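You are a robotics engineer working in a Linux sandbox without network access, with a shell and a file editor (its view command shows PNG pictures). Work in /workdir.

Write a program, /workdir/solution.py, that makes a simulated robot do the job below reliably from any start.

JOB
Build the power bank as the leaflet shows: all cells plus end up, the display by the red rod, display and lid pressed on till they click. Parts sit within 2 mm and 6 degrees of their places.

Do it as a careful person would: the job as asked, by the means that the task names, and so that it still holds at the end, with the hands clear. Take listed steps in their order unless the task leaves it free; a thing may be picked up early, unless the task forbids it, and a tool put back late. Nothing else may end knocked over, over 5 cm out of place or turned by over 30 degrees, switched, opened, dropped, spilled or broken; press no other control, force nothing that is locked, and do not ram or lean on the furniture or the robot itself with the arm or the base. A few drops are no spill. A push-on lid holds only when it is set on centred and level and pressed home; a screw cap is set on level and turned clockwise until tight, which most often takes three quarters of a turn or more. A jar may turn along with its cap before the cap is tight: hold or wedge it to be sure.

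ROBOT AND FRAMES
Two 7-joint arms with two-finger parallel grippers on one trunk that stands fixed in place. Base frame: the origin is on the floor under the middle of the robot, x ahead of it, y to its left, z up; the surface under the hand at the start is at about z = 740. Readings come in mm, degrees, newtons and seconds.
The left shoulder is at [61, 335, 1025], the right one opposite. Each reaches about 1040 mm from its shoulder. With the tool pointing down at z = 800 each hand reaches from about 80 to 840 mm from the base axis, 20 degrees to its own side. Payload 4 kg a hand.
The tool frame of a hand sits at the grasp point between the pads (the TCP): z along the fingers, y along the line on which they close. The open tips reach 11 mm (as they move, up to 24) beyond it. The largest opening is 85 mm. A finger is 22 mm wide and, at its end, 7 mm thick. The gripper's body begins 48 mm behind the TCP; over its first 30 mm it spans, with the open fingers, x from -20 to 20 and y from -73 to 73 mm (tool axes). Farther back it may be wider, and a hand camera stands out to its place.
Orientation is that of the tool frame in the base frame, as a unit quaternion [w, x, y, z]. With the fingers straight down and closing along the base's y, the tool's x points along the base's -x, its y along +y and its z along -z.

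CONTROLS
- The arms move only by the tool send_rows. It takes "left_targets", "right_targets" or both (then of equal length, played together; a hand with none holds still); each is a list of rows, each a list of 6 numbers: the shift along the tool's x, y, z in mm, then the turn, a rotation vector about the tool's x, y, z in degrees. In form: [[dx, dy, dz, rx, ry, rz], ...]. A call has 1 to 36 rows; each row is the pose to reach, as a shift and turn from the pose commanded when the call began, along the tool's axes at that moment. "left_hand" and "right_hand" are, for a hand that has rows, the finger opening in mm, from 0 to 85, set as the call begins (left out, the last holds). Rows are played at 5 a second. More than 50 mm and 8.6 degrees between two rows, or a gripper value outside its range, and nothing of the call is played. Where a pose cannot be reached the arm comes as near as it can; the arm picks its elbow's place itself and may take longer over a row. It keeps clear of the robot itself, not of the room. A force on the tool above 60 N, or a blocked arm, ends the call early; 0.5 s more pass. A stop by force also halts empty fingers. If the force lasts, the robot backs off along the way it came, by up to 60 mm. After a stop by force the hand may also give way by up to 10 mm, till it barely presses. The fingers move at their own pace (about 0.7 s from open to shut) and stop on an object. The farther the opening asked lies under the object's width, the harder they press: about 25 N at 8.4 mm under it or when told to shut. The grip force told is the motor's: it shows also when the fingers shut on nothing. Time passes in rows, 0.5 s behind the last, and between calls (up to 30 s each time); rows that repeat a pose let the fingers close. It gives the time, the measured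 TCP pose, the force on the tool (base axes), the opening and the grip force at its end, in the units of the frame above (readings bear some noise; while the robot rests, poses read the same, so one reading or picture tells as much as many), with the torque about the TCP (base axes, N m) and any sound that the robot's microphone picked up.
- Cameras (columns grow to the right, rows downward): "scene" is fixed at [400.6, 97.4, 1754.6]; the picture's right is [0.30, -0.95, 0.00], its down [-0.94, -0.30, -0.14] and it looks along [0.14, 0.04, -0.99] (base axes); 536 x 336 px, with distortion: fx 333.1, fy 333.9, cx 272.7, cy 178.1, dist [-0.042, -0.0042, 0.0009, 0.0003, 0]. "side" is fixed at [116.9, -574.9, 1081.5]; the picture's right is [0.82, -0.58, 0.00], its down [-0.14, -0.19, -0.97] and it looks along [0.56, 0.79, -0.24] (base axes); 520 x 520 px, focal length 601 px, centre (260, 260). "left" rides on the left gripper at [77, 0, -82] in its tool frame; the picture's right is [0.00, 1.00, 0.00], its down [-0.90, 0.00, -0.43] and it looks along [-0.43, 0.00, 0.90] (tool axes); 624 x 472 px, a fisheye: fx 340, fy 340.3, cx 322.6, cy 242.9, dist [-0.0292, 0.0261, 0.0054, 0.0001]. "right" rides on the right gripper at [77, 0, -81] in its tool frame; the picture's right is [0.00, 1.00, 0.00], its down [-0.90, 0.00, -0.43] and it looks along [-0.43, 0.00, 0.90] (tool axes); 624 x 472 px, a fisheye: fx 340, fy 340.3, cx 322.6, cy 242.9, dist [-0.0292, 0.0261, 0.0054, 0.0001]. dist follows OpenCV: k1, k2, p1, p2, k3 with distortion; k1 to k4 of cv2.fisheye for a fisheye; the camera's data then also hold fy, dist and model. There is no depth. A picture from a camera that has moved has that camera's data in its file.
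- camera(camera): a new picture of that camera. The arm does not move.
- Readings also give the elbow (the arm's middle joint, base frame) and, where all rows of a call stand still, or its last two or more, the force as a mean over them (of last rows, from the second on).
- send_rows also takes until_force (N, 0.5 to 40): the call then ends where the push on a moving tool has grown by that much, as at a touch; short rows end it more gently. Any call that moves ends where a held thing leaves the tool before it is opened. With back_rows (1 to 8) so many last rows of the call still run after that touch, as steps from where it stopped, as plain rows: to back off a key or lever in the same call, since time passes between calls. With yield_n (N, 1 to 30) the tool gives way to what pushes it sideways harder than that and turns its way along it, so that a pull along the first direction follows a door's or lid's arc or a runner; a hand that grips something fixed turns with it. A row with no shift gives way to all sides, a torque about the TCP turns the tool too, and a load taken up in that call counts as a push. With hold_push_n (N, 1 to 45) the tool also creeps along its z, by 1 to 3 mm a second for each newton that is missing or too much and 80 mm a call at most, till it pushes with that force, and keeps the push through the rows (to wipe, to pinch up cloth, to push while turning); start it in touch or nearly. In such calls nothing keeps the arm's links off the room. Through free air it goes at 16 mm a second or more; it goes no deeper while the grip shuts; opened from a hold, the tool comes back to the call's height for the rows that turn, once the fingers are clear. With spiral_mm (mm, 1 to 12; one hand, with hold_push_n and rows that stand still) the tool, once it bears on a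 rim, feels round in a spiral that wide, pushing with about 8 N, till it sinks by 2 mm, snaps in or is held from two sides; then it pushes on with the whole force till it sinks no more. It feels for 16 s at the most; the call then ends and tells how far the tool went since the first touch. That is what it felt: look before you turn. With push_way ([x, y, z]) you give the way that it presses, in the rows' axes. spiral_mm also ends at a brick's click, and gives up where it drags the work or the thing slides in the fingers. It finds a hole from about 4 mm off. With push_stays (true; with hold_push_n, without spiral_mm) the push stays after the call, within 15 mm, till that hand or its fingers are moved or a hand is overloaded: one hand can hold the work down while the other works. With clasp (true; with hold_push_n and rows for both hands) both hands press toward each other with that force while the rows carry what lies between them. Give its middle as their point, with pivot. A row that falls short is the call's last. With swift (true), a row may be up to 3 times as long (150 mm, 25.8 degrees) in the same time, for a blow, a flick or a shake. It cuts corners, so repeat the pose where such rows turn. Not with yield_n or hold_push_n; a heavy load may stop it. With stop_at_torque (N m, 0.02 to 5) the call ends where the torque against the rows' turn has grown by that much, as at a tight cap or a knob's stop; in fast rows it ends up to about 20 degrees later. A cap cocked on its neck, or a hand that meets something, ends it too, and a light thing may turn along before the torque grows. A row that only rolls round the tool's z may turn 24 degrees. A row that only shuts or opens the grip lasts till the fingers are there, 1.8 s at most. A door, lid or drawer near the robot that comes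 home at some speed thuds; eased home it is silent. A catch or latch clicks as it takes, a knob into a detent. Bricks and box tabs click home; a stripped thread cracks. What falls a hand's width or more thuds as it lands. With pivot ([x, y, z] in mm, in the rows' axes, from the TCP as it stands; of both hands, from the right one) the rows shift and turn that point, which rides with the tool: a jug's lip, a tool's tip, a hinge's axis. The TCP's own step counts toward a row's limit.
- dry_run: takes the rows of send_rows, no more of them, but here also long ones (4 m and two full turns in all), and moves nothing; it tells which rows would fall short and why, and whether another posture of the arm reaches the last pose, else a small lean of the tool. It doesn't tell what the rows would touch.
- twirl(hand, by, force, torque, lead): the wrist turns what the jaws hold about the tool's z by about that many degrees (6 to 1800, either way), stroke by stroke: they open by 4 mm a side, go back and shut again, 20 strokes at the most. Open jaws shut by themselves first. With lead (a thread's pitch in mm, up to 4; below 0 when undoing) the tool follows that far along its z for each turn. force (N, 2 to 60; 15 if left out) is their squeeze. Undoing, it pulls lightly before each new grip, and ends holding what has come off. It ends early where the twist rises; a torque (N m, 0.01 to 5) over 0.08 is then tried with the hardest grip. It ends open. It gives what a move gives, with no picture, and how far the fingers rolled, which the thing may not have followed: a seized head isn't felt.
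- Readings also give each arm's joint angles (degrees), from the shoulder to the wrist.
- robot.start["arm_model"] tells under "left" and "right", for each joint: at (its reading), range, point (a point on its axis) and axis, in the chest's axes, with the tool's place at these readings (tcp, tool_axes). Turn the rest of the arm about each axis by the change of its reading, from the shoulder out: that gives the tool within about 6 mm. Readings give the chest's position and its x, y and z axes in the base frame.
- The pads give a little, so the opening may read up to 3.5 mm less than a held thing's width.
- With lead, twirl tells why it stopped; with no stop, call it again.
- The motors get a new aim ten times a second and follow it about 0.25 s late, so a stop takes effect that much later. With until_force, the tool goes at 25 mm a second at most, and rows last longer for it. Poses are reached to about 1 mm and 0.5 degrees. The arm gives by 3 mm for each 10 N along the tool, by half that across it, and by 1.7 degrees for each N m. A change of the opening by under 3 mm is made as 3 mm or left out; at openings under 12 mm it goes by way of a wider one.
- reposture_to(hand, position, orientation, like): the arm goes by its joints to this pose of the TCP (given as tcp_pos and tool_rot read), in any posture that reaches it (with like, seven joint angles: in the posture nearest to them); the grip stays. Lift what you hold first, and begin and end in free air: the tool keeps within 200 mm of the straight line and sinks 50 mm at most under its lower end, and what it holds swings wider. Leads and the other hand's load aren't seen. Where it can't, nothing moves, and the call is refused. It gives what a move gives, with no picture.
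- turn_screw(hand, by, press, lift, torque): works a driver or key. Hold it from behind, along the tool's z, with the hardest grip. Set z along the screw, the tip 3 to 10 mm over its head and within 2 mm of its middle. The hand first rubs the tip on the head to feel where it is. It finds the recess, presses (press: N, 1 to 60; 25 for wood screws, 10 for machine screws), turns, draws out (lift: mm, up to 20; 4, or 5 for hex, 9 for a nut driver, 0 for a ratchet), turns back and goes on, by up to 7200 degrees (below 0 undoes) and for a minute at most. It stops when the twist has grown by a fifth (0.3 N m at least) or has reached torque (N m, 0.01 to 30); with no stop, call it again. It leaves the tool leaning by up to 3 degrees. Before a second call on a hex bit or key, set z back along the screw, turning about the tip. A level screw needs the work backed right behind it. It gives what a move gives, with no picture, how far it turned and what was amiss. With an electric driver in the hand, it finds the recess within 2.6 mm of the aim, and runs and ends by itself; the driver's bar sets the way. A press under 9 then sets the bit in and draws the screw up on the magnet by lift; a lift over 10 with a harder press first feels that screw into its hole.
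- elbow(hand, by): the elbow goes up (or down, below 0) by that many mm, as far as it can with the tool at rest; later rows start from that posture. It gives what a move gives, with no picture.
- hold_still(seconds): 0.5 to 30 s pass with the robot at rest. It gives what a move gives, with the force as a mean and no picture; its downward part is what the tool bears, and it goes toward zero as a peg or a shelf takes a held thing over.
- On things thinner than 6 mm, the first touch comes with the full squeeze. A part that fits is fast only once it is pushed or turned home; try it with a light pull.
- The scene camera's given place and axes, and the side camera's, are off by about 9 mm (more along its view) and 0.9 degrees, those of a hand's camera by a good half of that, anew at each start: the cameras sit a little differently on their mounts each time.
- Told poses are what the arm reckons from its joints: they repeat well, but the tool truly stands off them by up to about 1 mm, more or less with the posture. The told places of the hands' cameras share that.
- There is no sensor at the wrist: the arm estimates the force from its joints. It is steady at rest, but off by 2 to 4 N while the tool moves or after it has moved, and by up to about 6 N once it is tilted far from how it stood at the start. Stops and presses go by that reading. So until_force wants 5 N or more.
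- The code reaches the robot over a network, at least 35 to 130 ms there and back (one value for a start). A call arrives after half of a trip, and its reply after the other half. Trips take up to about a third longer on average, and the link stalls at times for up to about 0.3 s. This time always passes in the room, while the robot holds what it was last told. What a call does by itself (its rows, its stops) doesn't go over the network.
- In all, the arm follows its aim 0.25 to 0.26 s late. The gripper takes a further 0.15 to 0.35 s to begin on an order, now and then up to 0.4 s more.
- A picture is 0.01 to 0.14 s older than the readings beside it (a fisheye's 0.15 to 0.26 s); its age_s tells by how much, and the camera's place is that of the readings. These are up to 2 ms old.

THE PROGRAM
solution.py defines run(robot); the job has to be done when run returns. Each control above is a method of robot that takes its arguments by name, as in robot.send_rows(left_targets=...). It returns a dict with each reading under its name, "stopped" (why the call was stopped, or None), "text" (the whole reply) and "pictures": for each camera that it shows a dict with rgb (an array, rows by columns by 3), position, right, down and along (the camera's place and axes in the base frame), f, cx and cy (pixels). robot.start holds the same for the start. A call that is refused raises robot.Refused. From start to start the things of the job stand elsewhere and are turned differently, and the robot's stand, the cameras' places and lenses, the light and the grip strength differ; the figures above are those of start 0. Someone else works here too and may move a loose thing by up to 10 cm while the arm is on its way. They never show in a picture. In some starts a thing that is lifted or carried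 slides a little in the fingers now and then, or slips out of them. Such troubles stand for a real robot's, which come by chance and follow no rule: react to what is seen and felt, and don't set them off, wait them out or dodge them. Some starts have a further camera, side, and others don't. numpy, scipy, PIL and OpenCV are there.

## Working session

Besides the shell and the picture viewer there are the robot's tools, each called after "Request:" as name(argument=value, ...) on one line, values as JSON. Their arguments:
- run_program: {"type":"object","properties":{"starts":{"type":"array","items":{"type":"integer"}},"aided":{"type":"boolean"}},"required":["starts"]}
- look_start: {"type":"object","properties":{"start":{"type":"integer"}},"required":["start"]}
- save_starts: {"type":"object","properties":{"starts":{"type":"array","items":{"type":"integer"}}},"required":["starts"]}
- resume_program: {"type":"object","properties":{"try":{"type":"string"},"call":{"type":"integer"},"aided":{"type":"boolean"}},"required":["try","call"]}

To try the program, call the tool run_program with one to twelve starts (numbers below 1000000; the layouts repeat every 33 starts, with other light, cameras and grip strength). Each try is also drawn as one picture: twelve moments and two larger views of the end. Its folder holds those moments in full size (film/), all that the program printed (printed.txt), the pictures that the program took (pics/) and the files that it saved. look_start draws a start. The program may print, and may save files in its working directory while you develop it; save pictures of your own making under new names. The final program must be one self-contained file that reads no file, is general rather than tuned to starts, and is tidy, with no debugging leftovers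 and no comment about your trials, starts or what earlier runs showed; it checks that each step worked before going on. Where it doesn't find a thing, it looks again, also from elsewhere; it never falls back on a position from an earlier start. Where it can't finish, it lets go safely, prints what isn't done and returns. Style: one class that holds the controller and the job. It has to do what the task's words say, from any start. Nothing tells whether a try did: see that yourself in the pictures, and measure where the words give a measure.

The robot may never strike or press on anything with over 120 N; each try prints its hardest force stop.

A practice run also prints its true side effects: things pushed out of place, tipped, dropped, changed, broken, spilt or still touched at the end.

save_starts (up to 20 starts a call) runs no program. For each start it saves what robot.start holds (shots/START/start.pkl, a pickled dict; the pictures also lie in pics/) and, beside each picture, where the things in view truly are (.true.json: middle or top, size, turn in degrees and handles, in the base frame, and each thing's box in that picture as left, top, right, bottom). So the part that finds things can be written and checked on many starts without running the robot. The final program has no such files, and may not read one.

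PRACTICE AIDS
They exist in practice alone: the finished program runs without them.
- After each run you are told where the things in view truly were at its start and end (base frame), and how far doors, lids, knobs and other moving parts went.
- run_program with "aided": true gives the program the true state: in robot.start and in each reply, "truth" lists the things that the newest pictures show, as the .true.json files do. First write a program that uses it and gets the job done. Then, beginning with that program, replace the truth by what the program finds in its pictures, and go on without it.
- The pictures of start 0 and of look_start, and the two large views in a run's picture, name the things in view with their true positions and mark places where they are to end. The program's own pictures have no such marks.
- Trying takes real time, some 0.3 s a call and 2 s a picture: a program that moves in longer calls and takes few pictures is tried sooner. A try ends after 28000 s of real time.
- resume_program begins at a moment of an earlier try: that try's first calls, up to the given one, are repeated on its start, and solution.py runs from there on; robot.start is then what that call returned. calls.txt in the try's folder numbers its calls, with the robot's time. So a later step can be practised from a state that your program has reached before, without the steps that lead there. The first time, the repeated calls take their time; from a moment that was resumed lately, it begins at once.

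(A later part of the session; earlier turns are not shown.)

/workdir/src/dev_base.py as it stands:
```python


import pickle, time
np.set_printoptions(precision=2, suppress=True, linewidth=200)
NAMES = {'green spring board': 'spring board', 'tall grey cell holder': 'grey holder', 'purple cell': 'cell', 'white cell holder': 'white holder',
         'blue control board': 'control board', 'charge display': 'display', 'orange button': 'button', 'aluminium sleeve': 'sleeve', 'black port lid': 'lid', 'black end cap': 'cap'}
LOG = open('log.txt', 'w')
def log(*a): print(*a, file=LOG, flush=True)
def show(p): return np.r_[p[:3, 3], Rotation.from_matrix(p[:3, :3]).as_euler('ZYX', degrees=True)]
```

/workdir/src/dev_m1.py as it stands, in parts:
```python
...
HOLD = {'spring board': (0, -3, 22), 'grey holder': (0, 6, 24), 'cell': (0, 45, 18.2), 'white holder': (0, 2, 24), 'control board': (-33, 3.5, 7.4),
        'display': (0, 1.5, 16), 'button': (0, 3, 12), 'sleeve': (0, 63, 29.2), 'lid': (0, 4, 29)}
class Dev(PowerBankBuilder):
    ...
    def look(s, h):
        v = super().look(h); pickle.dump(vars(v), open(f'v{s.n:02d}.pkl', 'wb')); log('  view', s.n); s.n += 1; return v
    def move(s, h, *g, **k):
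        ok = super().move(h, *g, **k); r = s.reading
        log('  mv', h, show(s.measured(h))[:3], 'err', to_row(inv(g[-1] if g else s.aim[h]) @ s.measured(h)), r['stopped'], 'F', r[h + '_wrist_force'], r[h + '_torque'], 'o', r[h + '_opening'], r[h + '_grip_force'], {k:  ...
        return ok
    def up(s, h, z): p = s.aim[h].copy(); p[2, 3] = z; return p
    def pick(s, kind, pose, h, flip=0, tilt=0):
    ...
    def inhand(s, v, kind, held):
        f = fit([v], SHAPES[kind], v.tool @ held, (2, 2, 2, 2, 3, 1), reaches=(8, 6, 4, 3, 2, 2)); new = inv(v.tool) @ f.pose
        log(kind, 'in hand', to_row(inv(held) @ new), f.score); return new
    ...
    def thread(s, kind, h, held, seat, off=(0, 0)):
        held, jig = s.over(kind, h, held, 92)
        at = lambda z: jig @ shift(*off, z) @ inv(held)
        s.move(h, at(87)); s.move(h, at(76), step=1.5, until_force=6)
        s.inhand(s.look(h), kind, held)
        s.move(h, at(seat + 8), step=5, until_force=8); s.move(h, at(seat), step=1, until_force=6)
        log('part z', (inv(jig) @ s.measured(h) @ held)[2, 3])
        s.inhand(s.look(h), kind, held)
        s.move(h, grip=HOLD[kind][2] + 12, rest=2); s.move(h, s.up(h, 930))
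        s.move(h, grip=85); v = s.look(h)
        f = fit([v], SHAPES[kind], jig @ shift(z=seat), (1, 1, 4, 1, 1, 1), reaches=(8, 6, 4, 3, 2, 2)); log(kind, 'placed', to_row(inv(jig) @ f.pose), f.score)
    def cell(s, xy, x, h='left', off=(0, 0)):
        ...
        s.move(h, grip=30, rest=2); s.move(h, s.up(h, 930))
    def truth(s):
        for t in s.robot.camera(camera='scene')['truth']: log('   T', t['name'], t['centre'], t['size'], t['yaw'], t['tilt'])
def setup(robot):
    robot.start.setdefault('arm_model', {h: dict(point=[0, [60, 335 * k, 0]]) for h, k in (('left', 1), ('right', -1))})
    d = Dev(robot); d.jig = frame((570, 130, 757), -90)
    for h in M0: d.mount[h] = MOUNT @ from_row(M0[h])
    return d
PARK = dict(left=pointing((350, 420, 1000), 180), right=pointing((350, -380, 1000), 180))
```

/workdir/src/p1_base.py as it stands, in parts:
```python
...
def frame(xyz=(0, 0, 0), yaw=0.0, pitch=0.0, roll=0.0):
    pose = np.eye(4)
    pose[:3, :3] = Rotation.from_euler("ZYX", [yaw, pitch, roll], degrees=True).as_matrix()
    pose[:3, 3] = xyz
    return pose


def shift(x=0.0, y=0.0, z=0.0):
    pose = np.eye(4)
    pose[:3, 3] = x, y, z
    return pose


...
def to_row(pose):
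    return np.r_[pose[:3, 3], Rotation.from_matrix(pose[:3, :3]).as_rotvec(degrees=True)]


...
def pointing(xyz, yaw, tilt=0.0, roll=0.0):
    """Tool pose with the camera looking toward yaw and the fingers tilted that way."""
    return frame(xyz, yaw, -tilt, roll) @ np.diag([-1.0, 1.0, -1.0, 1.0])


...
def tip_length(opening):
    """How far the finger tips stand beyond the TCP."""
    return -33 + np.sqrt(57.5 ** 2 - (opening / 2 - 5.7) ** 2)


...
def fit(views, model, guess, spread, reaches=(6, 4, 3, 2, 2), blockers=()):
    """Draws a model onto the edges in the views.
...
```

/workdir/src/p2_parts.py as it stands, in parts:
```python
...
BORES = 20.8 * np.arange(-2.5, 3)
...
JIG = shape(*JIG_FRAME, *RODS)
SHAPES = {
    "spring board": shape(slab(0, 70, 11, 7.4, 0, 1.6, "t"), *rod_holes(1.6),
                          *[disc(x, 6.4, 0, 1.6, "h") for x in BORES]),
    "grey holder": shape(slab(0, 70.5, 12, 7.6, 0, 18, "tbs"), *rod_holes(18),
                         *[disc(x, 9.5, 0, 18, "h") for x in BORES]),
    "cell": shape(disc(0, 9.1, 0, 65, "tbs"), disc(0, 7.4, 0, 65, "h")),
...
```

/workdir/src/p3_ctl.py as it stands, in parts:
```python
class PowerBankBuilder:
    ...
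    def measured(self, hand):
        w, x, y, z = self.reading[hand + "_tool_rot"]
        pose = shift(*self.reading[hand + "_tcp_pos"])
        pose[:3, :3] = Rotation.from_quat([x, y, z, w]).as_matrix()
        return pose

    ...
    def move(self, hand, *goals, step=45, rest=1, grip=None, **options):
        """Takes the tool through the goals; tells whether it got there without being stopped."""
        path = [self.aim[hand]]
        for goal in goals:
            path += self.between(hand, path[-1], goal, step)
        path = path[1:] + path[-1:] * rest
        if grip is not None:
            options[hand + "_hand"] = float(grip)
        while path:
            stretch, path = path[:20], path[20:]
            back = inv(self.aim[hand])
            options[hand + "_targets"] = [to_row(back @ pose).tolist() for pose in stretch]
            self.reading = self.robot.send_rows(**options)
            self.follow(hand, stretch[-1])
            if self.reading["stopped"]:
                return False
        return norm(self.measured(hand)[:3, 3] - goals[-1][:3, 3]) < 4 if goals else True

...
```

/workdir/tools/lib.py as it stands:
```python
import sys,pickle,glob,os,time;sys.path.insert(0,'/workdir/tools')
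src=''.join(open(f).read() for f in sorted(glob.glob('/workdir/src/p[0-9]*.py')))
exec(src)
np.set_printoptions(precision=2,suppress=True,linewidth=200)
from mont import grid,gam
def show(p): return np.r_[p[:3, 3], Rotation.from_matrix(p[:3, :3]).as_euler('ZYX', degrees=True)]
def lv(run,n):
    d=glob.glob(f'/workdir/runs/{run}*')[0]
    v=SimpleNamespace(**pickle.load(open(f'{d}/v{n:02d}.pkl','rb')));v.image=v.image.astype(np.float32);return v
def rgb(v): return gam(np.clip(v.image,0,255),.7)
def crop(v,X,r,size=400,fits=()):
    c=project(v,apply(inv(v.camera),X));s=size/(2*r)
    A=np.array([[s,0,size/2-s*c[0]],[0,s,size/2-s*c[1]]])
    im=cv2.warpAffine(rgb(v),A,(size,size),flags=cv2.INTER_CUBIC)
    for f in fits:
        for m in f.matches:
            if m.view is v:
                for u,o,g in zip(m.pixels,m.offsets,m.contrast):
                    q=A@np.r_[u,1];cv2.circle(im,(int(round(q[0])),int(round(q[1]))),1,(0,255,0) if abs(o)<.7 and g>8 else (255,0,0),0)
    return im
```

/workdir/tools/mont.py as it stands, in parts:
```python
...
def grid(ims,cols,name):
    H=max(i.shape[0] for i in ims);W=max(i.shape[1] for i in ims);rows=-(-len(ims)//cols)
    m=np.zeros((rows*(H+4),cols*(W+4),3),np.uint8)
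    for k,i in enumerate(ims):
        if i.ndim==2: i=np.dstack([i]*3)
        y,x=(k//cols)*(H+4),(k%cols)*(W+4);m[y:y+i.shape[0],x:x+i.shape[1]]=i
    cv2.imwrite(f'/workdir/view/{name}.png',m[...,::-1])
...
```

```bash
cd /workdir/runs/009_start0; grep -v "^   T\|view" log.txt | grep -B1 "^z\|^cell\|^grey\|==" | grep -v "^--" | cut -c1-230 | sed 's/stopped in row/STOP/' | awk '/mv/{if($0~/STOP/ || 0)print; else next; next}1'; grep -m1 "stopped" log.txt; cd /workdir/tools; python3 -c "
from lib import *
grid([cv2.resize(rgb(lv('009',i)),None,fx=.75,fy=.75,interpolation=cv2.INTER_AREA) for i in (0,7,12)],3,'a')"
```

```text
== cell (0, 0)
cell seen [565.41 -29.55 745.96 180.    -0.01  -0.05] 0.618041236407937
cell in hand [-1.13 -0.19 -0.25 -0.36 -0.07 -0.  ] 0.6288056735005776
grey [-0.05  1.15  5.72 -0.03  0.    0.49] 0.7747449483197116
z [-52.27   0.08  12.43]
  mv left [570.2 181.1 834.6] err [-0.26  0.29 -2.23  0.16 -0.09 -0.16] STOP 10 (left hand): the force on the tool changed by as much as was asked; the commanded pose now lies on the row's line, as far along as the tool 
z [-52.37  -0.12   2.23]
== cell (0, 0)
cell seen [468.74 -29.58 745.85 180.    -0.03   0.03] 0.7036938199067954
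cell in hand [-0.7   0.07  0.62 -0.    0.1  -0.  ] 0.6449073473497168
grey [ 0.3   0.92  5.84 -0.03 -0.    0.49] 0.7371551244979018
z [-31.     0.3   11.98]
  mv left [571.1 160.4 834.9] err [-0.07 -0.47 -3.28 -0.05  0.15 -0.16] STOP 9 (left hand): the force on the tool changed by as much as was asked; the commanded pose now lies on the row's line, as far along as the tool g
z [-31.1    0.4    3.28]
== cell (0, 1)
cell seen [565.41 -84.45 745.96 180.    -0.02   0.02] 0.6106884069658478
cell in hand [-0.05 -0.12  0.62 -0.15  0.05  0.  ] 0.6611628267062752
grey [ 0.18  1.11  5.91 -0.02  0.01  0.34] 0.694332229592065
  mv left [571.9 140.2 848. ] err [ 0.03  0.09 -4.32  0.03 -0.04 -0.06] STOP 7 (left hand): the force on the tool changed by as much as was asked; the commanded pose now lies on the row's line, as far along as the tool g
z [-10.43   0.93  16.32]
  mv left [571.6 140.2 834.4] err [ 0.02  0.39 -2.72  0.03 -0.04 -0.06] STOP 12 (left hand): the force on the tool changed by as much as was asked; the commanded pose now lies on the row's line, as far along as the tool 
z [-10.43   0.63   2.72]
== cell (1, 0)
cell seen [510.57 -84.53 745.84 180.    -0.01  -0.01] 0.6997082052018477
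cell in hand [-0.59 -0.27  0.66 -0.25  0.37  0.  ] 0.6523807364152782
grey [ 0.25  1.23  5.84 -0.01  0.    0.24] 0.6564889888875033
z [10.85 -0.16 11.82]
  mv left [571.6 118.8 835.2] err [-0.58 -0.36 -3.62  0.08 -0.21 -0.09] STOP 9 (left hand): the force on the tool changed by as much as was asked; the commanded pose now lies on the row's line, as far along as the tool g
z [10.55  0.44  3.62]
== cell (0, -1.5)
cell seen [ 565.6  -139.67  745.94  180.     -0.02    0.01] 0.6204746278096452
cell in hand [-0.4  -0.04  0.33 -0.04  0.32 -0.  ] 0.6939344733848773
grey [ 0.3   1.37  5.88 -0.    0.    0.15] 0.6419962167104276
z [31.38 -0.7  11.85]
  mv left [570.   98.5 835.1] err [ 0.   -0.06 -3.15  0.12  0.17  0.15] STOP 9 (left hand): the force on the tool changed by as much as was asked; the commanded pose now lies on the row's line, as far along as the tool g
z [31.38 -1.3   3.15]
== cell (0, 0)
cell seen [ 508.47 -173.34  745.78  180.     -0.04   -0.06] 0.6946470112535571
cell in hand [ 0.11 -0.05  0.56 -0.11 -0.07 -0.  ] 0.6885439325508329
grey [ 0.23  0.43  5.88 -0.    0.    0.01] 0.5636715444511134
z [51.58  0.21 12.49]
z [52.08  0.31  3.29]
  mv left [570.2 181.1 834.6] err [-0.26  0.29 -2.23  0.16 -0.09 -0.16] stopped in row 10 (left hand): the force on the tool changed by as much as was asked; the commanded pose now lies on the row's line, as far along as the tool got F [-0.8, -0.6, 1.2] [0.02, -0.02, 0.17] o 18.3 24.5 
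```

View /workdir/view/a.png

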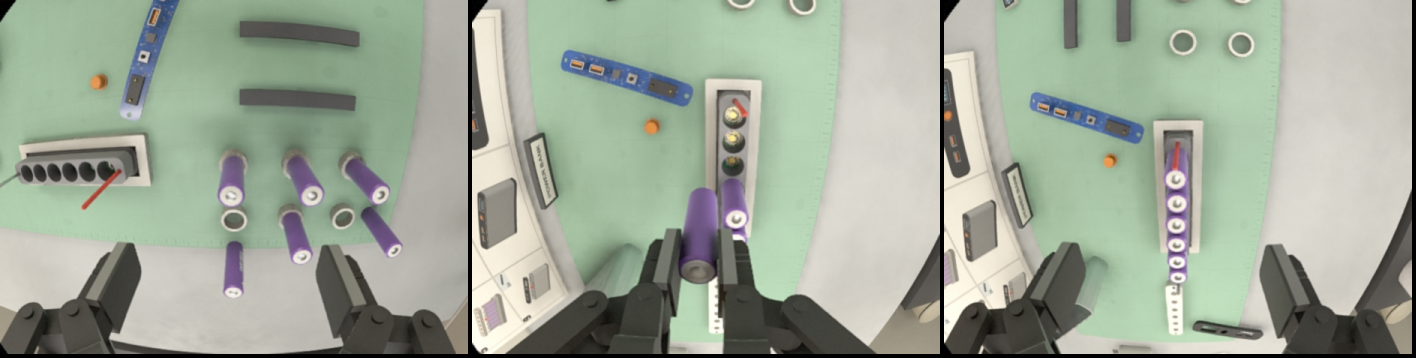

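```bash
cd /workdir/src && tail -2 ../runs/009_start0/calls.txt
cat > dev_r.py <<'E'
def run(robot):
    d = setup(robot)
    held = d.pick('white holder', frame((580, 345, 746), -90), 'left', flip=180)
    d.thread('white holder', 'left', held, 60)
    d.truth()
    held = d.pick('control board', frame((673, 40, 746), 159), 'left', flip=180)
    d.thread('control board', 'left', held, 72)
    d.truth()
E
sed -i 's/s.move(h, at(87)); s.move(h, at(76), step=1.5, until_force=6)/s.move(h, at(87)); s.move(h, at(80), step=1.5, until_force=6)/; s/s.move(h, at(seat + 8), step=5, until_force=8); s.move(h, at(seat), step=1/s.move(h, at(seat), step=1/' dev_m1.py
cat p1_base.py p2_parts.py p3_ctl.py dev_base.py dev_m1.py dev_r.py > ../solution.py
```

```text
150 238.1 s camera
151 238.2 s camera
```

Request:
resume_program(try="009_start0", call=150, aided=true)

```text
start 0: the program ran to its end; ended at 294 s after 48 calls; force stops 0; side effects: none; picture: runs/010_start0/film.png
truly, at the start (base frame, mm): green spring board middle [680.0, -85.0, 755.0], turned -90.0 degrees; tall grey cell holder middle [742.0, 414.0, 755.0], turned 160.0 degrees; purple cell middle [468.0, -30.0, 778.0], turned 18.0 degrees; purple cell middle [510.0, -85.0, 778.0], turned -90.0 degrees; purple cell middle [508.0, -174.0, 778.0], turned -111.0 degrees; purple cell middle [565.0, -30.0, 778.0], turned -90.0 degrees; purple cell middle [565.0, -85.0, 778.0], turned -90.0 degrees; purple cell middle [565.0, -140.0, 778.0], turned -90.0 degrees; white cell holder middle [580.0, 345.0, 752.0], turned -90.0 degrees; blue control board middle [673.0, 40.0, 753.0], turned 159.0 degrees; orange button middle [645.0, 91.0, 751.0], turned 166.0 degrees; aluminium sleeve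 middle [730.0, 292.0, 790.0], turned -133.0 degrees; charge display middle [760.0, -113.0, 750.0], turned 109.0 degrees; black port lid middle [482.0, 420.0, 750.0], turned -23.0 degrees; black end cap middle [570.0, 130.0, 795.0], turned -90.0 degrees; green job board middle [625.0, 130.0, 759.0], turned -90.0 degrees
truly, at the end (base frame, mm): green spring board middle [569.0, 130.0, 765.0], turned -90.0 degrees; tall grey cell holder middle [567.0, 129.0, 773.0], turned -90.0 degrees; purple cell middle [563.0, 161.0, 800.0], turned -78.0 degrees; purple cell middle [540.0, 126.0, 777.0], turned -26.0 degrees; purple cell middle [508.0, -174.0, 778.0], turned -111.0 degrees; purple cell middle [563.0, 181.0, 800.0], turned -177.0 degrees; purple cell middle [564.0, 141.0, 800.0], turned 180.0 degrees; purple cell middle [563.0, 110.0, 807.0], turned 179.0 degrees; white cell holder middle [557.0, 130.0, 840.0], turned -92.0 degrees; blue control board middle [673.0, 40.0, 753.0], turned 159.0 degrees; orange button middle [645.0, 91.0, 751.0], turned 166.0 degrees; aluminium sleeve middle [730.0, 292.0, 790.0], turned -133.0 degrees; charge display middle [760.0, -113.0, 750.0], turned 109.0 degrees; black port lid middle [482.0, 420.0, 750.0], turned -23.0 degrees; black end cap middle [564.0, 130.0, 797.0], turned -90.0 degrees; green job board middle [625.0, 130.0, 759.0], turned -90.0 degrees
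```

```bash
cd /workdir/runs/010_start0; cat log.txt | grep -v "T purple\|T green\|T alum\|T black\|T orange\|T charge\|T tall" | sed 's/stopped in row.*got/STOP/' | cut -c1-170; tail -2 calls.txt; cd /workdir/tools; python3 -c "
from lib import *
grid([cv2.resize(rgb(lv('010',i)),None,fx=.75,fy=.75,interpolation=cv2.INTER_AREA) for i in (1,3,4,6,8,9)],3,'a')"
```

```text
  mv left [581.3 344.8 842.4] err [ 0.2  -1.3  -0.25  0.24 -0.08  0.  ] None F [-0.5, -0.6, -0.5] [0.16, -0.01, 0.06] o 84.8 0.2 
  view 0
white holder seen [580.29 345.69 746.22 -89.79   0.04   0.  ] 0.8353593150995563
  mv left [580.3 346.1 797.1] err [-0.43 -0.01  0.27  0.08 -0.04  0.21] None F [-0.5, 0.0, -0.4] [0.02, -0.02, 0.03] o 37.9 0.0 
  mv left [580.7 346.  772.5] err [-0.32 -0.41 -0.13 -0.   -0.12  0.21] None F [0.5, -0.3, -0.9] [0.08, 0.14, 0.08] o 37.9 0.0 
  mv left [580.8 346.  772.7] err [-0.23 -0.39 -0.29  0.08 -0.01  0.24] None F [0.3, 0.5, -0.4] [0.02, 0.04, -0.04] o 23.9 24.7 
  mv left [580.8 346.1 792.3] err [-0.42 -0.51  0.07 -0.    0.04  0.21] None F [0.4, 0.1, -1.6] [-0.08, 0.08, -0.03] o 23.9 24.5 
  mv left [581.  345.9 959.9] err [-0.13 -0.6   0.1  -0.    0.03  0.17] None F [0.1, 0.5, -0.8] [-0.05, 0.09, -0.01] o 23.9 24.8 
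  mv left [600.5 129.9 875.1] err [ 0.1  -0.5   0.05  0.   -0.16  0.  ] None F [-1.3, 0.5, -1.4] [0.07, -0.1, 0.09] o 23.9 23.7 
  view 1
white holder in hand [ 0.55  0.06 -2.16  0.01 -0.04  0.01] 0.9013848002063926
jig [570.54 130.73 756.74 -89.85   0.04   0.02] 0.5414471983047671
  mv left [570.3 131.6 872.1] err [-0.43  0.15 -0.04 -0.01  0.09  0.14] None F [-0.2, 0.1, -2.1] [0.0, -0.08, -0.04] o 23.9 25.2 
  mv left [570.9 131.1 865.1] err [ 0.08 -0.45 -0.05 -0.01  0.09  0.14] None F [1.4, 0.7, -1.0] [-0.12, 0.28, 0.17] o 23.9 24.5 
  view 2
white holder in hand [-0.06  0.   -0.09 -0.06  0.02  0.  ] 0.8973548968616109
  mv left [570.9 131.2 861.2] err [ -0.03  -0.45 -16.15  -0.01  -0.07   0.14] STOP F [0.7, 0.8, 0.0] [-0.07, 0.15, 0.11] o 23.9 25.2 
part z 76.14438743659248
  view 3
white holder in hand [-0.07  0.01 -0.09 -0.02  0.06  0.01] 0.9034146312269487
  mv left [570.9 131.2 861.3] err [-0.    0.   -0.1  -0.    0.16 -0.49] None F [0.0, 0.3, -0.4] [0.03, 0.07, 0.1] o 36.4 0.1 
  mv left [570.8 131.4 930.1] err [-0.2   0.1  -0.1   0.16  0.16 -0.49] None F [0.7, 0.8, -1.9] [-0.2, 0.15, 0.08] o 36.4 0.0 
  mv left [570.8 131.3 930. ] err [ 0.    0.05  0.05 -0.08  0.08 -0.24] None F [0.7, 0.8, -1.8] [-0.2, 0.14, 0.07] o 85.3 0.1 
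  view 4
white holder placed [-0.34  0.74 75.04 -0.31  0.15  0.08] 0.8030356223986856
   T white cell holder [571.0, 130.0, 838.0] [141.0, 24.0, 12.0] -90.0 1
   T blue control board [673.0, 40.0, 753.0] [140.0, 22.0, 13.0] 159.0 0
   T power bank leaflet [922.0, 149.0, 873.0] [420.0, 193.0, 265.0] -90.0 0
  mv left [692.5  36.6 949.2] err [  13.58    3.81 -105.23    0.09   -0.13   -7.9 ] None F [-0.1, 0.3, -1.4] [-0.02, -0.1, 0.05] o 85.3 0.0 
  view 5
control board seen [673.32  40.96 745.93 159.43  -0.     0.  ] 0.8711522961234129
  mv left [699.   34.2 853.4] err [  6.59   2.69 -54.51  -0.15  -0.21  -5.28] None F [-0.2, 0.6, -0.7] [-0.06, -0.03, -0.04] o 21.6 0.1 
  mv left [701.   31.6 809.2] err [  3.8    0.96 -35.31  -0.13  -0.1   -4.02] None F [0.6, -0.7, -0.5] [0.11, 0.04, 0.18] o 21.6 0.0 
  mv left [701.   31.6 809.1] err [  2.72   0.75 -25.33  -0.11  -0.08  -3.17] None F [0.5, -0.7, -0.5] [0.1, 0.04, 0.18] o 0.0 20.6 
  mv left [702.2  30.9 819.2] err [  2.43   0.73 -25.31  -0.04  -0.23  -3.08] None F [0.2, 0.4, -1.4] [-0.14, 0.0, 0.06] o 0.0 19.7 
  mv left [700.9  31.7 924.9] err [ 3.41  0.89 35.1   0.15 -0.45 -2.52] None F [0.0, 0.5, -0.7] [-0.14, 0.16, -0.03] o 0.0 20.0 
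  mv left [595.1 158.7 859.3] err [ 4.3   4.9  17.67  0.49  0.32 -1.94] None F [-0.5, 0.0, 11.8] [-0.14, 0.16, -0.07] o 0.0 19.6 
  view 6
control board in hand [-1.54  0.64  1.94 -0.65 -0.68 -1.42] 0.28487432670917434
jig [569.14 130.12 757.02 -90.07  -0.     0.  ] 0.10792790347282162
  mv left [574.3 160.  863.2] err [ 1.5  -6.73  7.26  1.83  0.93 -1.83] None F [13.5, -0.1, 11.3] [-0.1, -0.14, 0.01] o 0.0 20.5 
  mv left [574.8 159.9 863.2] err [ 1.53 -7.31  0.26  1.92  0.69 -1.66] STOP F [1.6, 0.8, -0.2] [-0.15, 0.04, 0.05] o 0.0 20.0 
  view 7
control board in hand [-1.28  0.48 -1.51  0.37  0.76 -0.19] 0.21044982747583826
  mv left [574.3 159.7 863.5] err [ 1.62 -6.9  -8.04  0.96  0.36 -0.44] STOP F [2.3, -0.9, 0.5] [0.19, 0.07, 0.04] o 0.0 19.8 
part z 80.32156280366699
  view 8
control board in hand [-0.75  1.62 -0.81  0.85  2.9  -1.45] 0.29561848116300055
  mv left [575.2 159.9 863.3] err [-0.17 -0.9   0.23 -0.08  0.07 -0.41] None F [3.3, 0.1, -1.0] [-0.14, 0.04, 0.14] o 20.0 0.1 
  mv left [574.  159.7 929.9] err [-0.01  0.3   0.09 -0.33  0.15 -0.41] None F [-0.6, 2.1, -0.7] [-0.21, -0.01, 0.04] o 18.8 0.1 
  mv left [574.1 159.7 929.7] err [-0.    0.05  0.25 -0.16 -0.09 -0.2 ] None F [-0.6, 2.1, -0.7] [-0.21, -0.01, 0.04] o 85.3 0.0 
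  view 9
control board placed [ 0.25  0.19 73.61  0.02  0.06  0.29] 0.2714514794111426
   T white cell holder [557.0, 130.0, 840.0] [141.0, 24.0, 12.0] -92.0 14
   T blue control board [673.0, 40.0, 753.0] [140.0, 22.0, 13.0] 159.0 0
197 293.6 s camera
198 293.7 s camera
```

View /workdir/view/a.png

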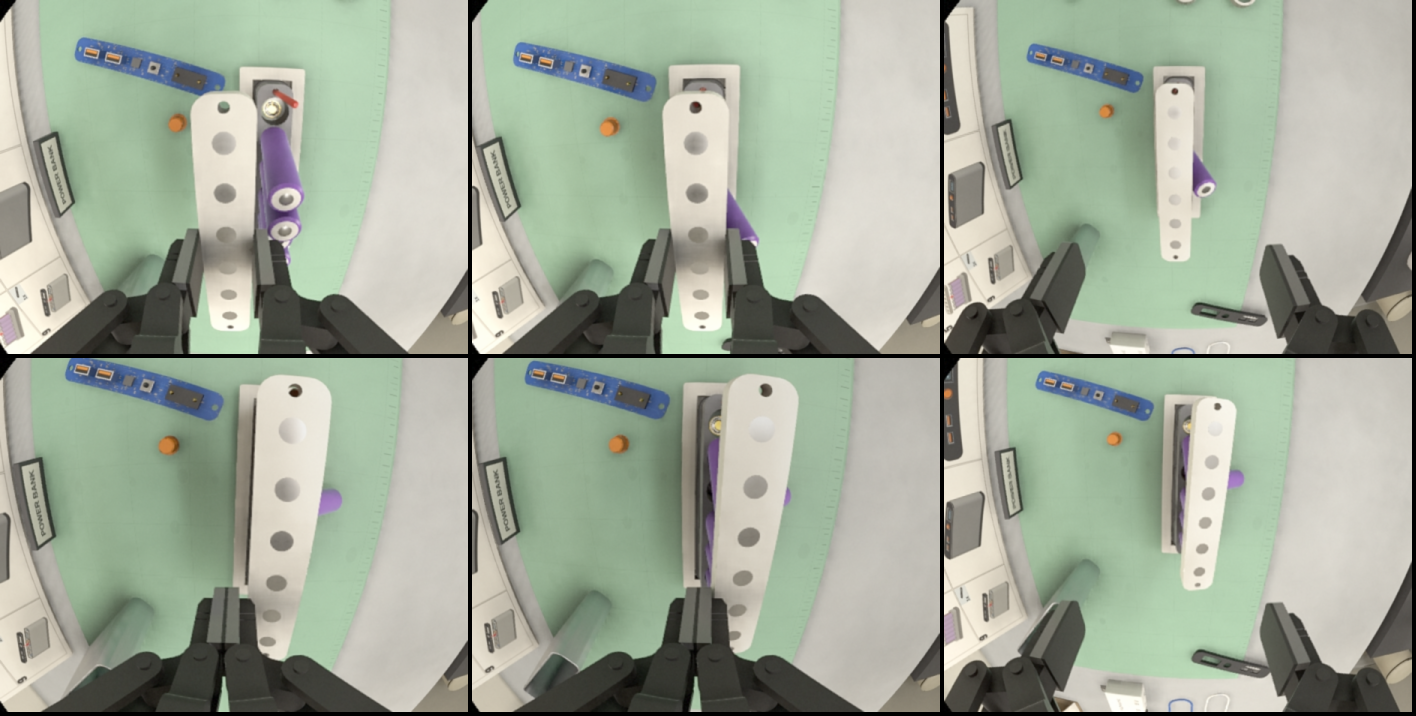

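```bash
cd /workdir/src && python3 - <<'E'
s=open('dev_m1.py').read()
s=s.replace("""        return ok
""","""        if r['stopped'] is None and not ok: raise RuntimeError('short')
        if 'click' in r['text'] or 'ound' in r['text'] or 'thud' in r['text']: log('  TEXT', r['text'], [k for k in r])
        return ok
""")
s=s.replace("    def truth(s):","""    def put(s, kind, h, held, x, z, y=0):
        s.move(h, shift(z=960 - 757) @ s.jig @ shift(x=x) @ inv(held), s.jig @ shift(x, 30, 105) @ inv(held))
        v = s.look(h); held = s.inhand(v, kind, held)
        f = fit([v], SHAPES['control board'], s.blue, (1, 1, .5, .3, .3, .5)); log('blue', to_row(inv(s.jig) @ f.pose), f.score)
        at = lambda z: f.pose @ shift(x, y, z) @ inv(held)
        s.move(h, at(25), at(12)); s.move(h, at(z), step=1, until_force=5); log('z', (inv(f.pose) @ s.measured(h) @ held)[:3, 3])
        s.inhand(s.look(h), kind, held)
        s.move(h, grip=HOLD[kind][2] + 10, rest=2); s.move(h, s.up(h, 900))
        v = s.look(h); g = fit([v], SHAPES[kind], f.pose @ shift(x, y, 5), (1, 1, 3, 1, 1, 1)); log(kind, 'placed', to_row(inv(f.pose) @ g.pose), g.score)
        return f.pose
    def press(s, h, pose, yaw, force):
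        at = lambda z: pose @ pointing((0, 0, z), yaw) @ shift(z=-tip_length(0))
        s.move(h, at(25), grip=0, rest=3); s.move(h, at(4))
        s.move(h, at(-10), step=1, until_force=5)
        for k in range(14):
            s.move(h, s.aim[h] @ shift(z=1), rest=1); log('   press z', (inv(pose) @ s.measured(h) @ shift(z=tip_length(0)))[2, 3])
            if s.reading[h + '_wrist_force'][2] > force: break
        s.move(h, at(30))
    def truth(s):""")
s=s.replace("log(kind, 'placed', to_row(inv(jig) @ f.pose), f.score)","log(kind, 'placed', to_row(inv(jig) @ f.pose), f.score); s.blue = f.pose")
s=s.replace("for t in s.robot.camera(camera='scene')['truth']: log(","for t in s.robot.camera(camera='left')['truth']:\n            if abs(t['centre'][0] - 570) < 30 and t['centre'][2] > 780 and t['name'] != 'purple cell': log(")
open('dev_m1.py','w').write(s)
E
cat > dev_r.py <<'E'
def run(robot):
    d = setup(robot)
    d.move('left', PARK['left'])
    held = d.pick('spring board', frame((680, -85, 753), -90), 'right')
    d.thread('spring board', 'right', held, 8.5)
    d.move('right', PARK['right'])
    held = d.pick('grey holder', frame((742, 414, 746), 160), 'left')
    d.thread('grey holder', 'left', held, 7)
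    for xy, x in zip(((565, -30), (468, -30), (565, -85), (510, -85), (565, -140), (508, -174)), BORES):
        log('== cell'); d.cell(xy, x)
    log('=== white')
    held = d.pick('white holder', frame((580, 345, 746), -90), 'left', flip=180)
    d.thread('white holder', 'left', held, 60)
    d.truth()
    held = d.pick('control board', frame((673, 40, 746), 159), 'left')
    d.thread('control board', 'left', held, 72)
    d.truth()
    d.move('left', PARK['left'])
    held = d.pick('display', frame((760, -113, 746), 109), 'right', flip=0)
    b = d.put('display', 'right', held, 42, 0)
    d.truth()
    d.press('right', b @ shift(42, 0, 13), 0, 28)
    d.move('right', d.up('right', 920), grip=85); g = fit([d.look('right')], SHAPES['display'], b @ shift(42, 0, 4), (1, 1, 3, 1, 1, 1)); log('display', to_row(inv(b) @ g.pose), g.score)
    d.move('right', PARK['right'])
    d.truth()
    held = d.pick('button', frame((645, 91, 746), 180), 'left') @ frame(yaw=180)
    d.put('button', 'left', held, 12, 0)
    d.truth()
    held = d.pick('sleeve', frame((730, 292, 746), -133), 'left')
    h = 'left'
    d.move(h, d.up(h, 990), d.jig @ shift(0, 35, 140) @ inv(held))
    v = d.look(h); held = d.inhand(v, 'sleeve', held)
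    f = fit([v], SHAPES['control board'], d.blue, (1, 1, .5, .3, .3, .5)); log('blue', to_row(inv(d.jig) @ f.pose), f.score)
    f = fit([v], JIG, d.jig, (1, 1, .5, .3, .3, .5)); log('jig', to_row(inv(d.jig) @ f.pose), f.score); jig = f.pose
    at = lambda z: jig @ shift(0, 0, z) @ inv(held)
    d.move(h, at(130), at(100)); d.move(h, at(70), step=2, until_force=6); log('z', (inv(jig) @ d.measured(h) @ held)[:3, 3])
    if d.reading['stopped']: return
    d.move(h, at(-10), step=2, until_force=6); log('z', (inv(jig) @ d.measured(h) @ held)[:3, 3])
    d.inhand(d.look(h), 'sleeve', held)
    d.move(h, grip=42, rest=2); d.move(h, d.up(h, 930)); d.move(h, grip=85)
    f = fit([d.look(h)], SHAPES['sleeve'], jig, (1, 1, 4, .3, .3, .5), reaches=(8, 6, 4, 3, 2, 2)); log('sleeve', to_row(inv(jig) @ f.pose), f.score); sl = f.pose
    d.truth()
    held = d.pick('lid', frame((482, 420, 746), -23), 'left', flip=180)
    d.move(h, d.up(h, 990), d.jig @ shift(0, 35, 120) @ inv(held))
    v = d.look(h); held = d.inhand(v, 'lid', held)
    f = fit([v], SHAPES['sleeve'], sl, (1, 1, .5, .3, .3, .5)); log('sleeve', to_row(inv(jig) @ f.pose), f.score); sl = f.pose
    at = lambda z: sl @ shift(0, 0, 88 + z) @ inv(held)
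    d.move(h, at(25), at(10)); d.move(h, at(-7), step=1, until_force=5); log('z', (inv(sl) @ d.measured(h) @ held)[:3, 3])
    d.inhand(d.look(h), 'lid', held)
    d.move(h, grip=42, rest=2); d.move(h, d.up(h, 930)); d.move(h, grip=85)
    f = fit([d.look(h)], SHAPES['lid'], sl @ shift(z=84), (1, 1, 4, .3, .3, .5), reaches=(8, 6, 4, 3, 2, 2)); log('lid', to_row(inv(sl) @ f.pose), f.score)
    d.truth()
    d.press(h, sl @ shift(-5, 0, 93), 180, 35)
    d.move(h, d.up(h, 930), grip=85)
    f = fit([d.look(h)], SHAPES['lid'], sl @ shift(z=82), (1, 1, 4, .3, .3, .5), reaches=(8, 6, 4, 3, 2, 2)); log('lid', to_row(inv(sl) @ f.pose), f.score)
    d.truth()
E
cat p1_base.py p2_parts.py p3_ctl.py dev_base.py dev_m1.py dev_r.py > ../solution.py
```

```text
(no output)
```

Request:
run_program(starts=[0], aided=true)

```text
start 0: the program crashed; ended at 279 s after 168 calls; force stops 0; side effects: pb upper is still touched; picture: runs/011_start0/film.png
truly, at the start (base frame, mm): green spring board middle [680.0, -85.0, 755.0], turned -90.0 degrees; tall grey cell holder middle [742.0, 414.0, 755.0], turned 160.0 degrees; purple cell middle [468.0, -30.0, 778.0], turned 18.0 degrees; purple cell middle [510.0, -85.0, 778.0], turned -90.0 degrees; purple cell middle [508.0, -174.0, 778.0], turned -111.0 degrees; purple cell middle [565.0, -30.0, 778.0], turned -90.0 degrees; purple cell middle [565.0, -85.0, 778.0], turned -90.0 degrees; purple cell middle [565.0, -140.0, 778.0], turned -90.0 degrees; white cell holder middle [580.0, 345.0, 752.0], turned -90.0 degrees; blue control board middle [673.0, 40.0, 753.0], turned 159.0 degrees; orange button middle [645.0, 91.0, 751.0], turned 166.0 degrees; aluminium sleeve middle [730.0, 292.0, 790.0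], turned -133.0 degrees; charge display middle [760.0, -113.0, 750.0], turned 109.0 degrees; black port lid middle [482.0, 420.0, 750.0], turned -23.0 degrees; black end cap middle [570.0, 130.0, 795.0], turned -90.0 degrees; green job board middle [625.0, 130.0, 759.0], turned -90.0 degrees
truly, at the end (base frame, mm): green spring board middle [570.0, 129.0, 763.0], turned -90.0 degrees; tall grey cell holder middle [571.0, 129.0, 772.0], turned -90.0 degrees; purple cell middle [571.0, 160.0, 798.0], turned -72.0 degrees; purple cell middle [571.0, 119.0, 798.0], turned -180.0 degrees; purple cell middle [571.0, 77.0, 798.0], turned 159.0 degrees; purple cell middle [571.0, 181.0, 798.0], turned -180.0 degrees; purple cell middle [571.0, 139.0, 798.0], turned -180.0 degrees; purple cell middle [571.0, 98.0, 798.0], turned 172.0 degrees; white cell holder middle [571.0, 129.0, 827.0], turned -90.0 degrees; blue control board middle [673.0, 40.0, 753.0], turned 159.0 degrees; orange button middle [645.0, 91.0, 751.0], turned 166.0 degrees; aluminium sleeve middle [730.0, 292.0, 790.0], turned -133.0 degrees; charge display middle [760.0, -113.0, 750.0], turned 109.0 degrees; black port lid middle [482.0, 420.0, 750.0], turned -23.0 degrees; black end cap middle [570.0, 130.0, 795.0], turned -90.0 degrees; green job board middle [625.0, 130.0, 759.0], turned -90.0 degrees
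Traceback (most recent call last):
  File "solution.py", line 485, in run
    d.thread('white holder', 'left', held, 60)
    ~~~~~~~~^^^^^^^^^^^^^^^^^^^^^^^^^^^^^^^^^^
  File "solution.py", line 427, in thread
    s.move(h, at(seat), step=1, until_force=6)
    ~~~~~~^^^^^^^^^^^^^^^^^^^^^^^^^^^^^^^^^^^^
  File "solution.py", line 399, in move
    if r['stopped'] is None and not ok: raise RuntimeError('short')
                                        ^^^^^^^^^^^^^^^^^^^^^^^^^^^
RuntimeError: short
```

```bash
cd /workdir/runs/011_start0; sed -n '/=== white/,$p' log.txt | sed 's/stopped in row.*got/STOP/' | awk '/  mv/{if($0~/STOP/)print; next}1' | cut -c1-170 | grep -v "  view"
```

```text
=== white
white holder seen [580.24 345.79 746.02 -89.78   0.03  -0.  ] 0.8651028981862583
white holder in hand [ 0.32  0.07  0.67  0.19 -0.08 -0.18] 0.893118106442403
jig [570.6  130.51 756.82 -89.83   0.02   0.  ] 0.6235361612028907
white holder in hand [-0.03  0.02 -0.04 -0.    0.03  0.03] 0.8794759920192103
```

```bash
cd /workdir/runs/011_start0; tail -5 log.txt | cut -c1-200; sed -n '/== cell/,$p' log.txt | grep -A1 "^cell in\|^z" | grep "^cell in\|^z\|^grey"
```

```text
  mv left [570.4 130.9 869.1] err [-0.15  0.2   0.21 -0.06  0.02 -0.14] None F [1.5, 0.7, -1.1] [-0.05, 0.27, 0.19] o 23.9 24.5 
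  mv left [570.7 130.2 862.5] err [ 0.55 -0.09 -0.19 -0.06  0.02 -0.14] None F [1.0, 0.3, -0.3] [-0.03, 0.28, 0.1] o 23.9 25.3 
  view 24
white holder in hand [-0.03  0.02 -0.04 -0.    0.03  0.03] 0.8794759920192103
  mv left [571.1 130.3 846.4] err [ 0.46 -0.48 -4.09  0.1   0.02 -0.14] None F [0.4, -0.2, 7.4] [0.09, 0.3, 0.04] o 23.9 24.7 
cell in hand [-0.22  0.28  0.14  0.26  0.26  0.  ] 0.6330428280276533
grey [-0.32  0.88  5.72 -0.03 -0.01  0.49] 0.8038208822407613
z [-51.41  -0.17  11.72]
z [-51.1    0.63   4.02]
cell in hand [-0.86  0.44  0.21  0.37 -0.29 -0.  ] 0.6202404135706718
grey [ 0.02  0.91  5.88 -0.01 -0.    0.41] 0.7498410944504998
z [-31.08   0.66  12.13]
z [-31.08   0.36   2.13]
cell in hand [-0.01 -0.3   0.77 -0.39 -0.01  0.  ] 0.6269552332634026
grey [ 0.17  1.33  5.92 -0.01  0.    0.36] 0.7264583206489253
z [-10.28  -0.18  12.55]
z [-10.48   0.02   2.85]
cell in hand [-1.1  -0.22  0.91 -0.18  0.56 -0.  ] 0.6516922164800844
grey [ 0.23  1.    5.89 -0.01 -0.    0.36] 0.6559707966071674
z [10.56 -0.19 11.61]
z [10.76  0.41  3.41]
cell in hand [ 0.24 -0.28  0.31 -0.19  0.4  -0.  ] 0.6899817102112286
grey [ 0.14  0.83  5.85 -0.01  0.    0.34] 0.6822636920572317
z [31.29  0.1  12.17]
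z [31.39  0.5   4.17]
cell in hand [ 0.04 -0.48  0.78 -0.38  0.07  0.  ] 0.6142080661317322
grey [ 0.21  1.02  5.89 -0.   -0.    0.32] 0.6082846279926211
z [52.03  0.29 16.39]
z [52.23  0.49  3.29]
```

```bash
cd /workdir/src && sed -i "s/d.thread('white holder', 'left', held, 60)/d.thread('white holder', 'left', held, 63)/" dev_r.py && sed -i 's/stretch, path = path\[:20\], path\[20:\]/count = 36 if "until_force" in options else 20\n            stretch, path = path[:count], path[count:]/' p3_ctl.py && sed -i "s/if r\['stopped'\] is None and not ok: raise/if r['stopped'] is None and g and norm(s.measured(h)[:3, 3] - g[-1][:3, 3]) > 14: raise/" dev_m1.py && sed -i "s/d.move(h, at(-10), step=2, until_force=6)/d.move(h, at(10), step=5, until_force=6); d.move(h, at(-10), step=1, until_force=6)/" dev_r.py && cat p1_base.py p2_parts.py p3_ctl.py dev_base.py dev_m1.py dev_r.py > ../solution.py
```

```text
(no output)
```

Request:
run_program(starts=[0], aided=true)

```text
start 0: the program crashed; ended at 282 s after 174 calls; force stops 0; side effects: none; picture: runs/012_start0/film.png
truly, at the start (base frame, mm): green spring board middle [680.0, -85.0, 755.0], turned -90.0 degrees; tall grey cell holder middle [742.0, 414.0, 755.0], turned 160.0 degrees; purple cell middle [468.0, -30.0, 778.0], turned 18.0 degrees; purple cell middle [510.0, -85.0, 778.0], turned -90.0 degrees; purple cell middle [508.0, -174.0, 778.0], turned -111.0 degrees; purple cell middle [565.0, -30.0, 778.0], turned -90.0 degrees; purple cell middle [565.0, -85.0, 778.0], turned -90.0 degrees; purple cell middle [565.0, -140.0, 778.0], turned -90.0 degrees; white cell holder middle [580.0, 345.0, 752.0], turned -90.0 degrees; blue control board middle [673.0, 40.0, 753.0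], turned 159.0 degrees; orange button middle [645.0, 91.0, 751.0], turned 166.0 degrees; aluminium sleeve middle [730.0, 292.0, 790.0], turned -133.0 degrees; charge display middle [760.0, -113.0, 750.0], turned 109.0 degrees; black port lid middle [482.0, 420.0, 750.0], turned -23.0 degrees; black end cap middle [570.0, 130.0, 795.0], turned -90.0 degrees; green job board middle [625.0, 130.0, 759.0], turned -90.0 degrees
truly, at the end (base frame, mm): green spring board middle [570.0, 130.0, 763.0], turned -90.0 degrees; tall grey cell holder middle [570.0, 130.0, 771.0], turned -90.0 degrees; purple cell middle [571.0, 161.0, 798.0], turned -72.0 degrees; purple cell middle [571.0, 120.0, 798.0], turned -179.0 degrees; purple cell middle [541.0, -36.0, 778.0], turned -151.0 degrees; purple cell middle [571.0, 182.0, 798.0], turned -179.0 degrees; purple cell middle [571.0, 141.0, 798.0], turned -179.0 degrees; purple cell middle [625.0, 80.0, 756.0], turned 140.0 degrees; white cell holder middle [570.0, 130.0, 827.0], turned -90.0 degrees; blue control board middle [673.0, 40.0, 753.0], turned 159.0 degrees; orange button middle [651.0, 86.0, 751.0], turned 172.0 degrees; aluminium sleeve middle [730.0, 292.0, 790.0], turned -133.0 degrees; charge display middle [760.0, -113.0, 750.0], turned 109.0 degrees; black port lid middle [482.0, 420.0, 750.0], turned -23.0 degrees; green job board middle [625.0, 130.0, 759.0], turned -90.0 degrees; black end cap middle [570.0, 130.0, 795.0], turned -90.0 degrees
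Traceback (most recent call last):
  File "solution.py", line 488, in run
    held = d.pick('control board', frame((673, 40, 746), 159), 'left')
  File "solution.py", line 407, in pick
    s.move(h, s.up(h, 950), shift(z=950 - hov[2, 3]) @ hov, hov, grip=85)
    ~~~~~~^^^^^^^^^^^^^^^^^^^^^^^^^^^^^^^^^^^^^^^^^^^^^^^^^^^^^^^^^^^^^^^
  File "solution.py", line 400, in move
    if r['stopped'] is None and g and norm(s.measured(h)[:3, 3] - g[-1][:3, 3]) > 14: raise RuntimeError('short')
                                                                                      ^^^^^^^^^^^^^^^^^^^^^^^^^^^
RuntimeError: short
```

```bash
cd /workdir/runs/012_start0; sed -n '/=== white/,$p' log.txt | sed 's/stopped in row.*got/STOP/' | awk '/  mv/{if($0~/STOP/)print; else {split($0,a," F "); F=a[2]}; next} /press z/{print $0, F; next}1' | cut -c1-400 | grep -v "  view"
```

```text
=== white
white holder seen [579.97 345.76 746.16 -89.79   0.04  -0.  ] 0.8546121021170324
white holder in hand [ 0.33  0.03 -0.02 -0.15 -0.27 -0.14] 0.8896322956148094
jig [570.48 130.41 756.73 -89.87   0.05   0.02] 0.6089123364037362
white holder in hand [-0.01  0.02 -0.03  0.    0.02  0.01] 0.894041827643561
part z 64.29600322524354
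white holder in hand [-0.05  0.04 -0.07  0.13  0.06  0.02] 0.867663329953739
white holder placed [-0.5   0.24 63.63 -0.28  0.28  0.07] 0.7992381362042495
   T white cell holder [570.0, 130.0, 827.0] [141.0, 24.0, 12.0] -90.0 0
   T black end cap [570.0, 130.0, 795.0] [146.0, 29.0, 92.0] -90.0 0
```

```bash
cd /workdir/runs/012_start0; awk '/== cell/{n++} n>=5' log.txt | sed 's/stopped in row.*got/STOP/' | cut -c1-160 | sed '/=== white/,/T black/d'; cat calls.txt | tail -3
```

```text
== cell
  mv left [ 564.7 -140.3  885.1] err [-0.3   0.3   0.3   0.23 -0.34  0.23] None F [0.9, 0.1, -1.4] [0.09, 0.18, 0.06] o 85.3 0.1 
  view 18
cell seen [ 565.49 -139.71  745.95  180.     -0.04    0.04] 0.5982237227379882
  mv left [ 565.7 -139.9  840.1] err [ 0.16  0.24  0.25 -0.19 -0.19  0.23] None F [0.0, 0.9, -0.8] [-0.2, 0.04, 0.03] o 32.3 0.1 
  mv left [ 566.  -139.7  815. ] err [ 0.46  0.04  0.35 -0.19 -0.19  0.23] None F [-0.3, 1.0, -1.0] [-0.1, -0.03, 0.08] o 32.3 0.1 
  mv left [ 565.9 -139.8  815.1] err [ 0.24  0.13  0.15 -0.04  0.31  0.18] None F [1.1, 1.0, -0.2] [-0.13, 0.15, 0.08] o 18.3 24.9 
  mv left [ 565.8 -139.4  835. ] err [ 0.26 -0.26  0.35  0.04  0.38  0.23] None F [0.5, 0.3, -1.8] [-0.02, 0.22, 0.01] o 18.3 24.5 
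  mv left [ 565.6 -139.5  960.2] err [ 0.01 -0.11 -0.2  -0.08 -0.03 -0.39] None F [0.6, 0.8, -0.2] [-0.06, 0.19, 0.11] o 18.3 24.4 
  mv left [594.2  98.9 907. ] err [-0.1   0.8  -0.6   0.08  0.08 -0.32] None F [-0.6, -0.6, -1.9] [0.08, -0.08, 0.07] o 18.3 24.8 
  view 19
cell in hand [ 0.76 -0.04 -0.45  0.15 -0.88  0.  ] 0.5212675673584392
grey [-0.23  0.95  5.88 -0.01 -0.    0.31] 0.6675201708959829
  mv left [571.   98.9 854.5] err [-0.17  0.35  0.24  0.16 -0.26 -0.02] None F [0.5, 0.0, -0.5] [-0.04, 0.23, 0.04] o 18.3 24.5 
  mv left [571.3  98.8 854.4] err [-0.22  0.08 -9.66  0.16 -0.26 -0.02] STOP F [0.4, 0.2, 0.2] [-0.02, 0.25, 0.05] o 18.3 24.3 
z [30.81  0.14 21.67]
  mv left [571.4  98.6 854.4] err [ -0.2    0.01 -21.66   0.16  -0.26  -0.02] STOP F [0.5, 0.2, 0.0] [-0.03, 0.25, 0.04] o 18.3 25.2 
z [31.01  0.24 21.67]
  mv left [571.4  98.6 854.4] err [ 0. -0.  0.  0. -0. -0.] None F [0.5, 0.2, -0.5] [-0.05, 0.24, 0.04] o 30.0 0.1 
  mv left [571.4  98.6 930.8] err [-0.02 -0.   -0.8  -0.08  0.41 -0.08] None F [0.2, 0.1, -0.1] [-0.1, 0.16, 0.04] o 30.0 0.1 
== cell
  mv left [ 507.9 -174.4  885. ] err [-0.1   0.4   0.4  -0.11 -0.23  0.11] None F [-1.1, 0.9, -1.3] [-0.19, -0.1, 0.06] o 85.3 0.1 
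  view 20
cell seen [ 508.73 -173.65  745.82  180.     -0.03   -0.03] 0.6588135713595444
  mv left [ 508.9 -173.1  840.2] err [ 0.14 -0.59  0.01  0.08  0.03  0.11] None F [-0.2, 0.8, -0.8] [-0.12, 0.02, 0.02] o 32.3 0.0 
  mv left [ 509.  -173.4  815. ] err [ 0.24 -0.29  0.21  0.2  -0.08  0.11] None F [-0.5, 0.3, -0.1] [0.01, -0.11, 0.08] o 32.3 0.1 
  mv left [ 509.  -173.5  815.3] err [ 0.17 -0.11 -0.14  0.16  0.05  0.09] None F [-0.5, 0.4, 0.4] [0.01, -0.11, 0.09] o 18.3 25.0 
  mv left [ 508.9 -173.7  835.5] err [ 0.14  0.01 -0.29  0.2  -0.08  0.11] None F [0.5, 0.0, -2.1] [0.07, 0.14, 0.0] o 18.3 24.8 
  mv left [ 508.6 -173.4  960.4] err [-0.19 -0.29 -0.4   0.16 -0.07  0.09] None F [-1.4, 0.2, -1.1] [0.01, -0.11, 0.06] o 18.3 24.9 
  mv left [550.1  -0.1 948.9] err [ 78.1   44.9  -42.5    0.16   0.33 -27.74] stopped in row 9 (left hand): the held thing left the tool; the commanded pose is 
  view 21
cell in hand [-0.02 -0.    0.    0.   -0.    0.  ] 0.07205194727198865
grey [-0.07  1.03  5.87 -0.   -0.   -0.12] 0.49179040221667664
  mv left [573.5  77.4 862. ] err [ 0.65 -2.57 -7.73  0.65  0.16 -0.04] None F [-0.9, 1.0, 11.9] [-0.04, -0.03, 0.11] o 0.0 14.8 
  mv left [572.7  77.7 861.8] err [  0.35  -1.77 -17.53   0.25  -0.08   0.04] STOP F [1.1, 1.7, 0.0] [-0.13, 0.16, 0.0] o 0.0 20.5 
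z [52.25  2.07 29.53]
  mv left [572.   77.5 861.5] err [  0.55  -1.07 -29.23  -0.16   0.     0.04] STOP F [0.5, 1.0, 0.6] [0.06, 0.2, 0.02] o 0.0 16.2 
z [52.55  0.88 29.23]
  mv left [570.9  77.3 861.5] err [ 0.2  1.1  0.   0.  -0.  -0. ] None F [-0.2, 0.5, -0.9] [0.11, -0.08, 0.03] o 30.0 0.2 
  mv left [571.2  77.  930.2] err [ 0.5   0.8  -0.2  -0.08  0.08  0.  ] None F [-0.7, -0.8, -1.4] [0.19, -0.03, 0.16] o 30.0 0.0 
  mv left [692.5  36.2 949. ] err [ -13.43   -3.44 -105.03    0.02    0.11    5.24] None F [-0.3, 0.0, -1.3] [0.02, 0.04, 0.08] o 85.3 0.0 
172 279.4 s camera
173 279.6 s camera
174 282.4 s send_rows
```

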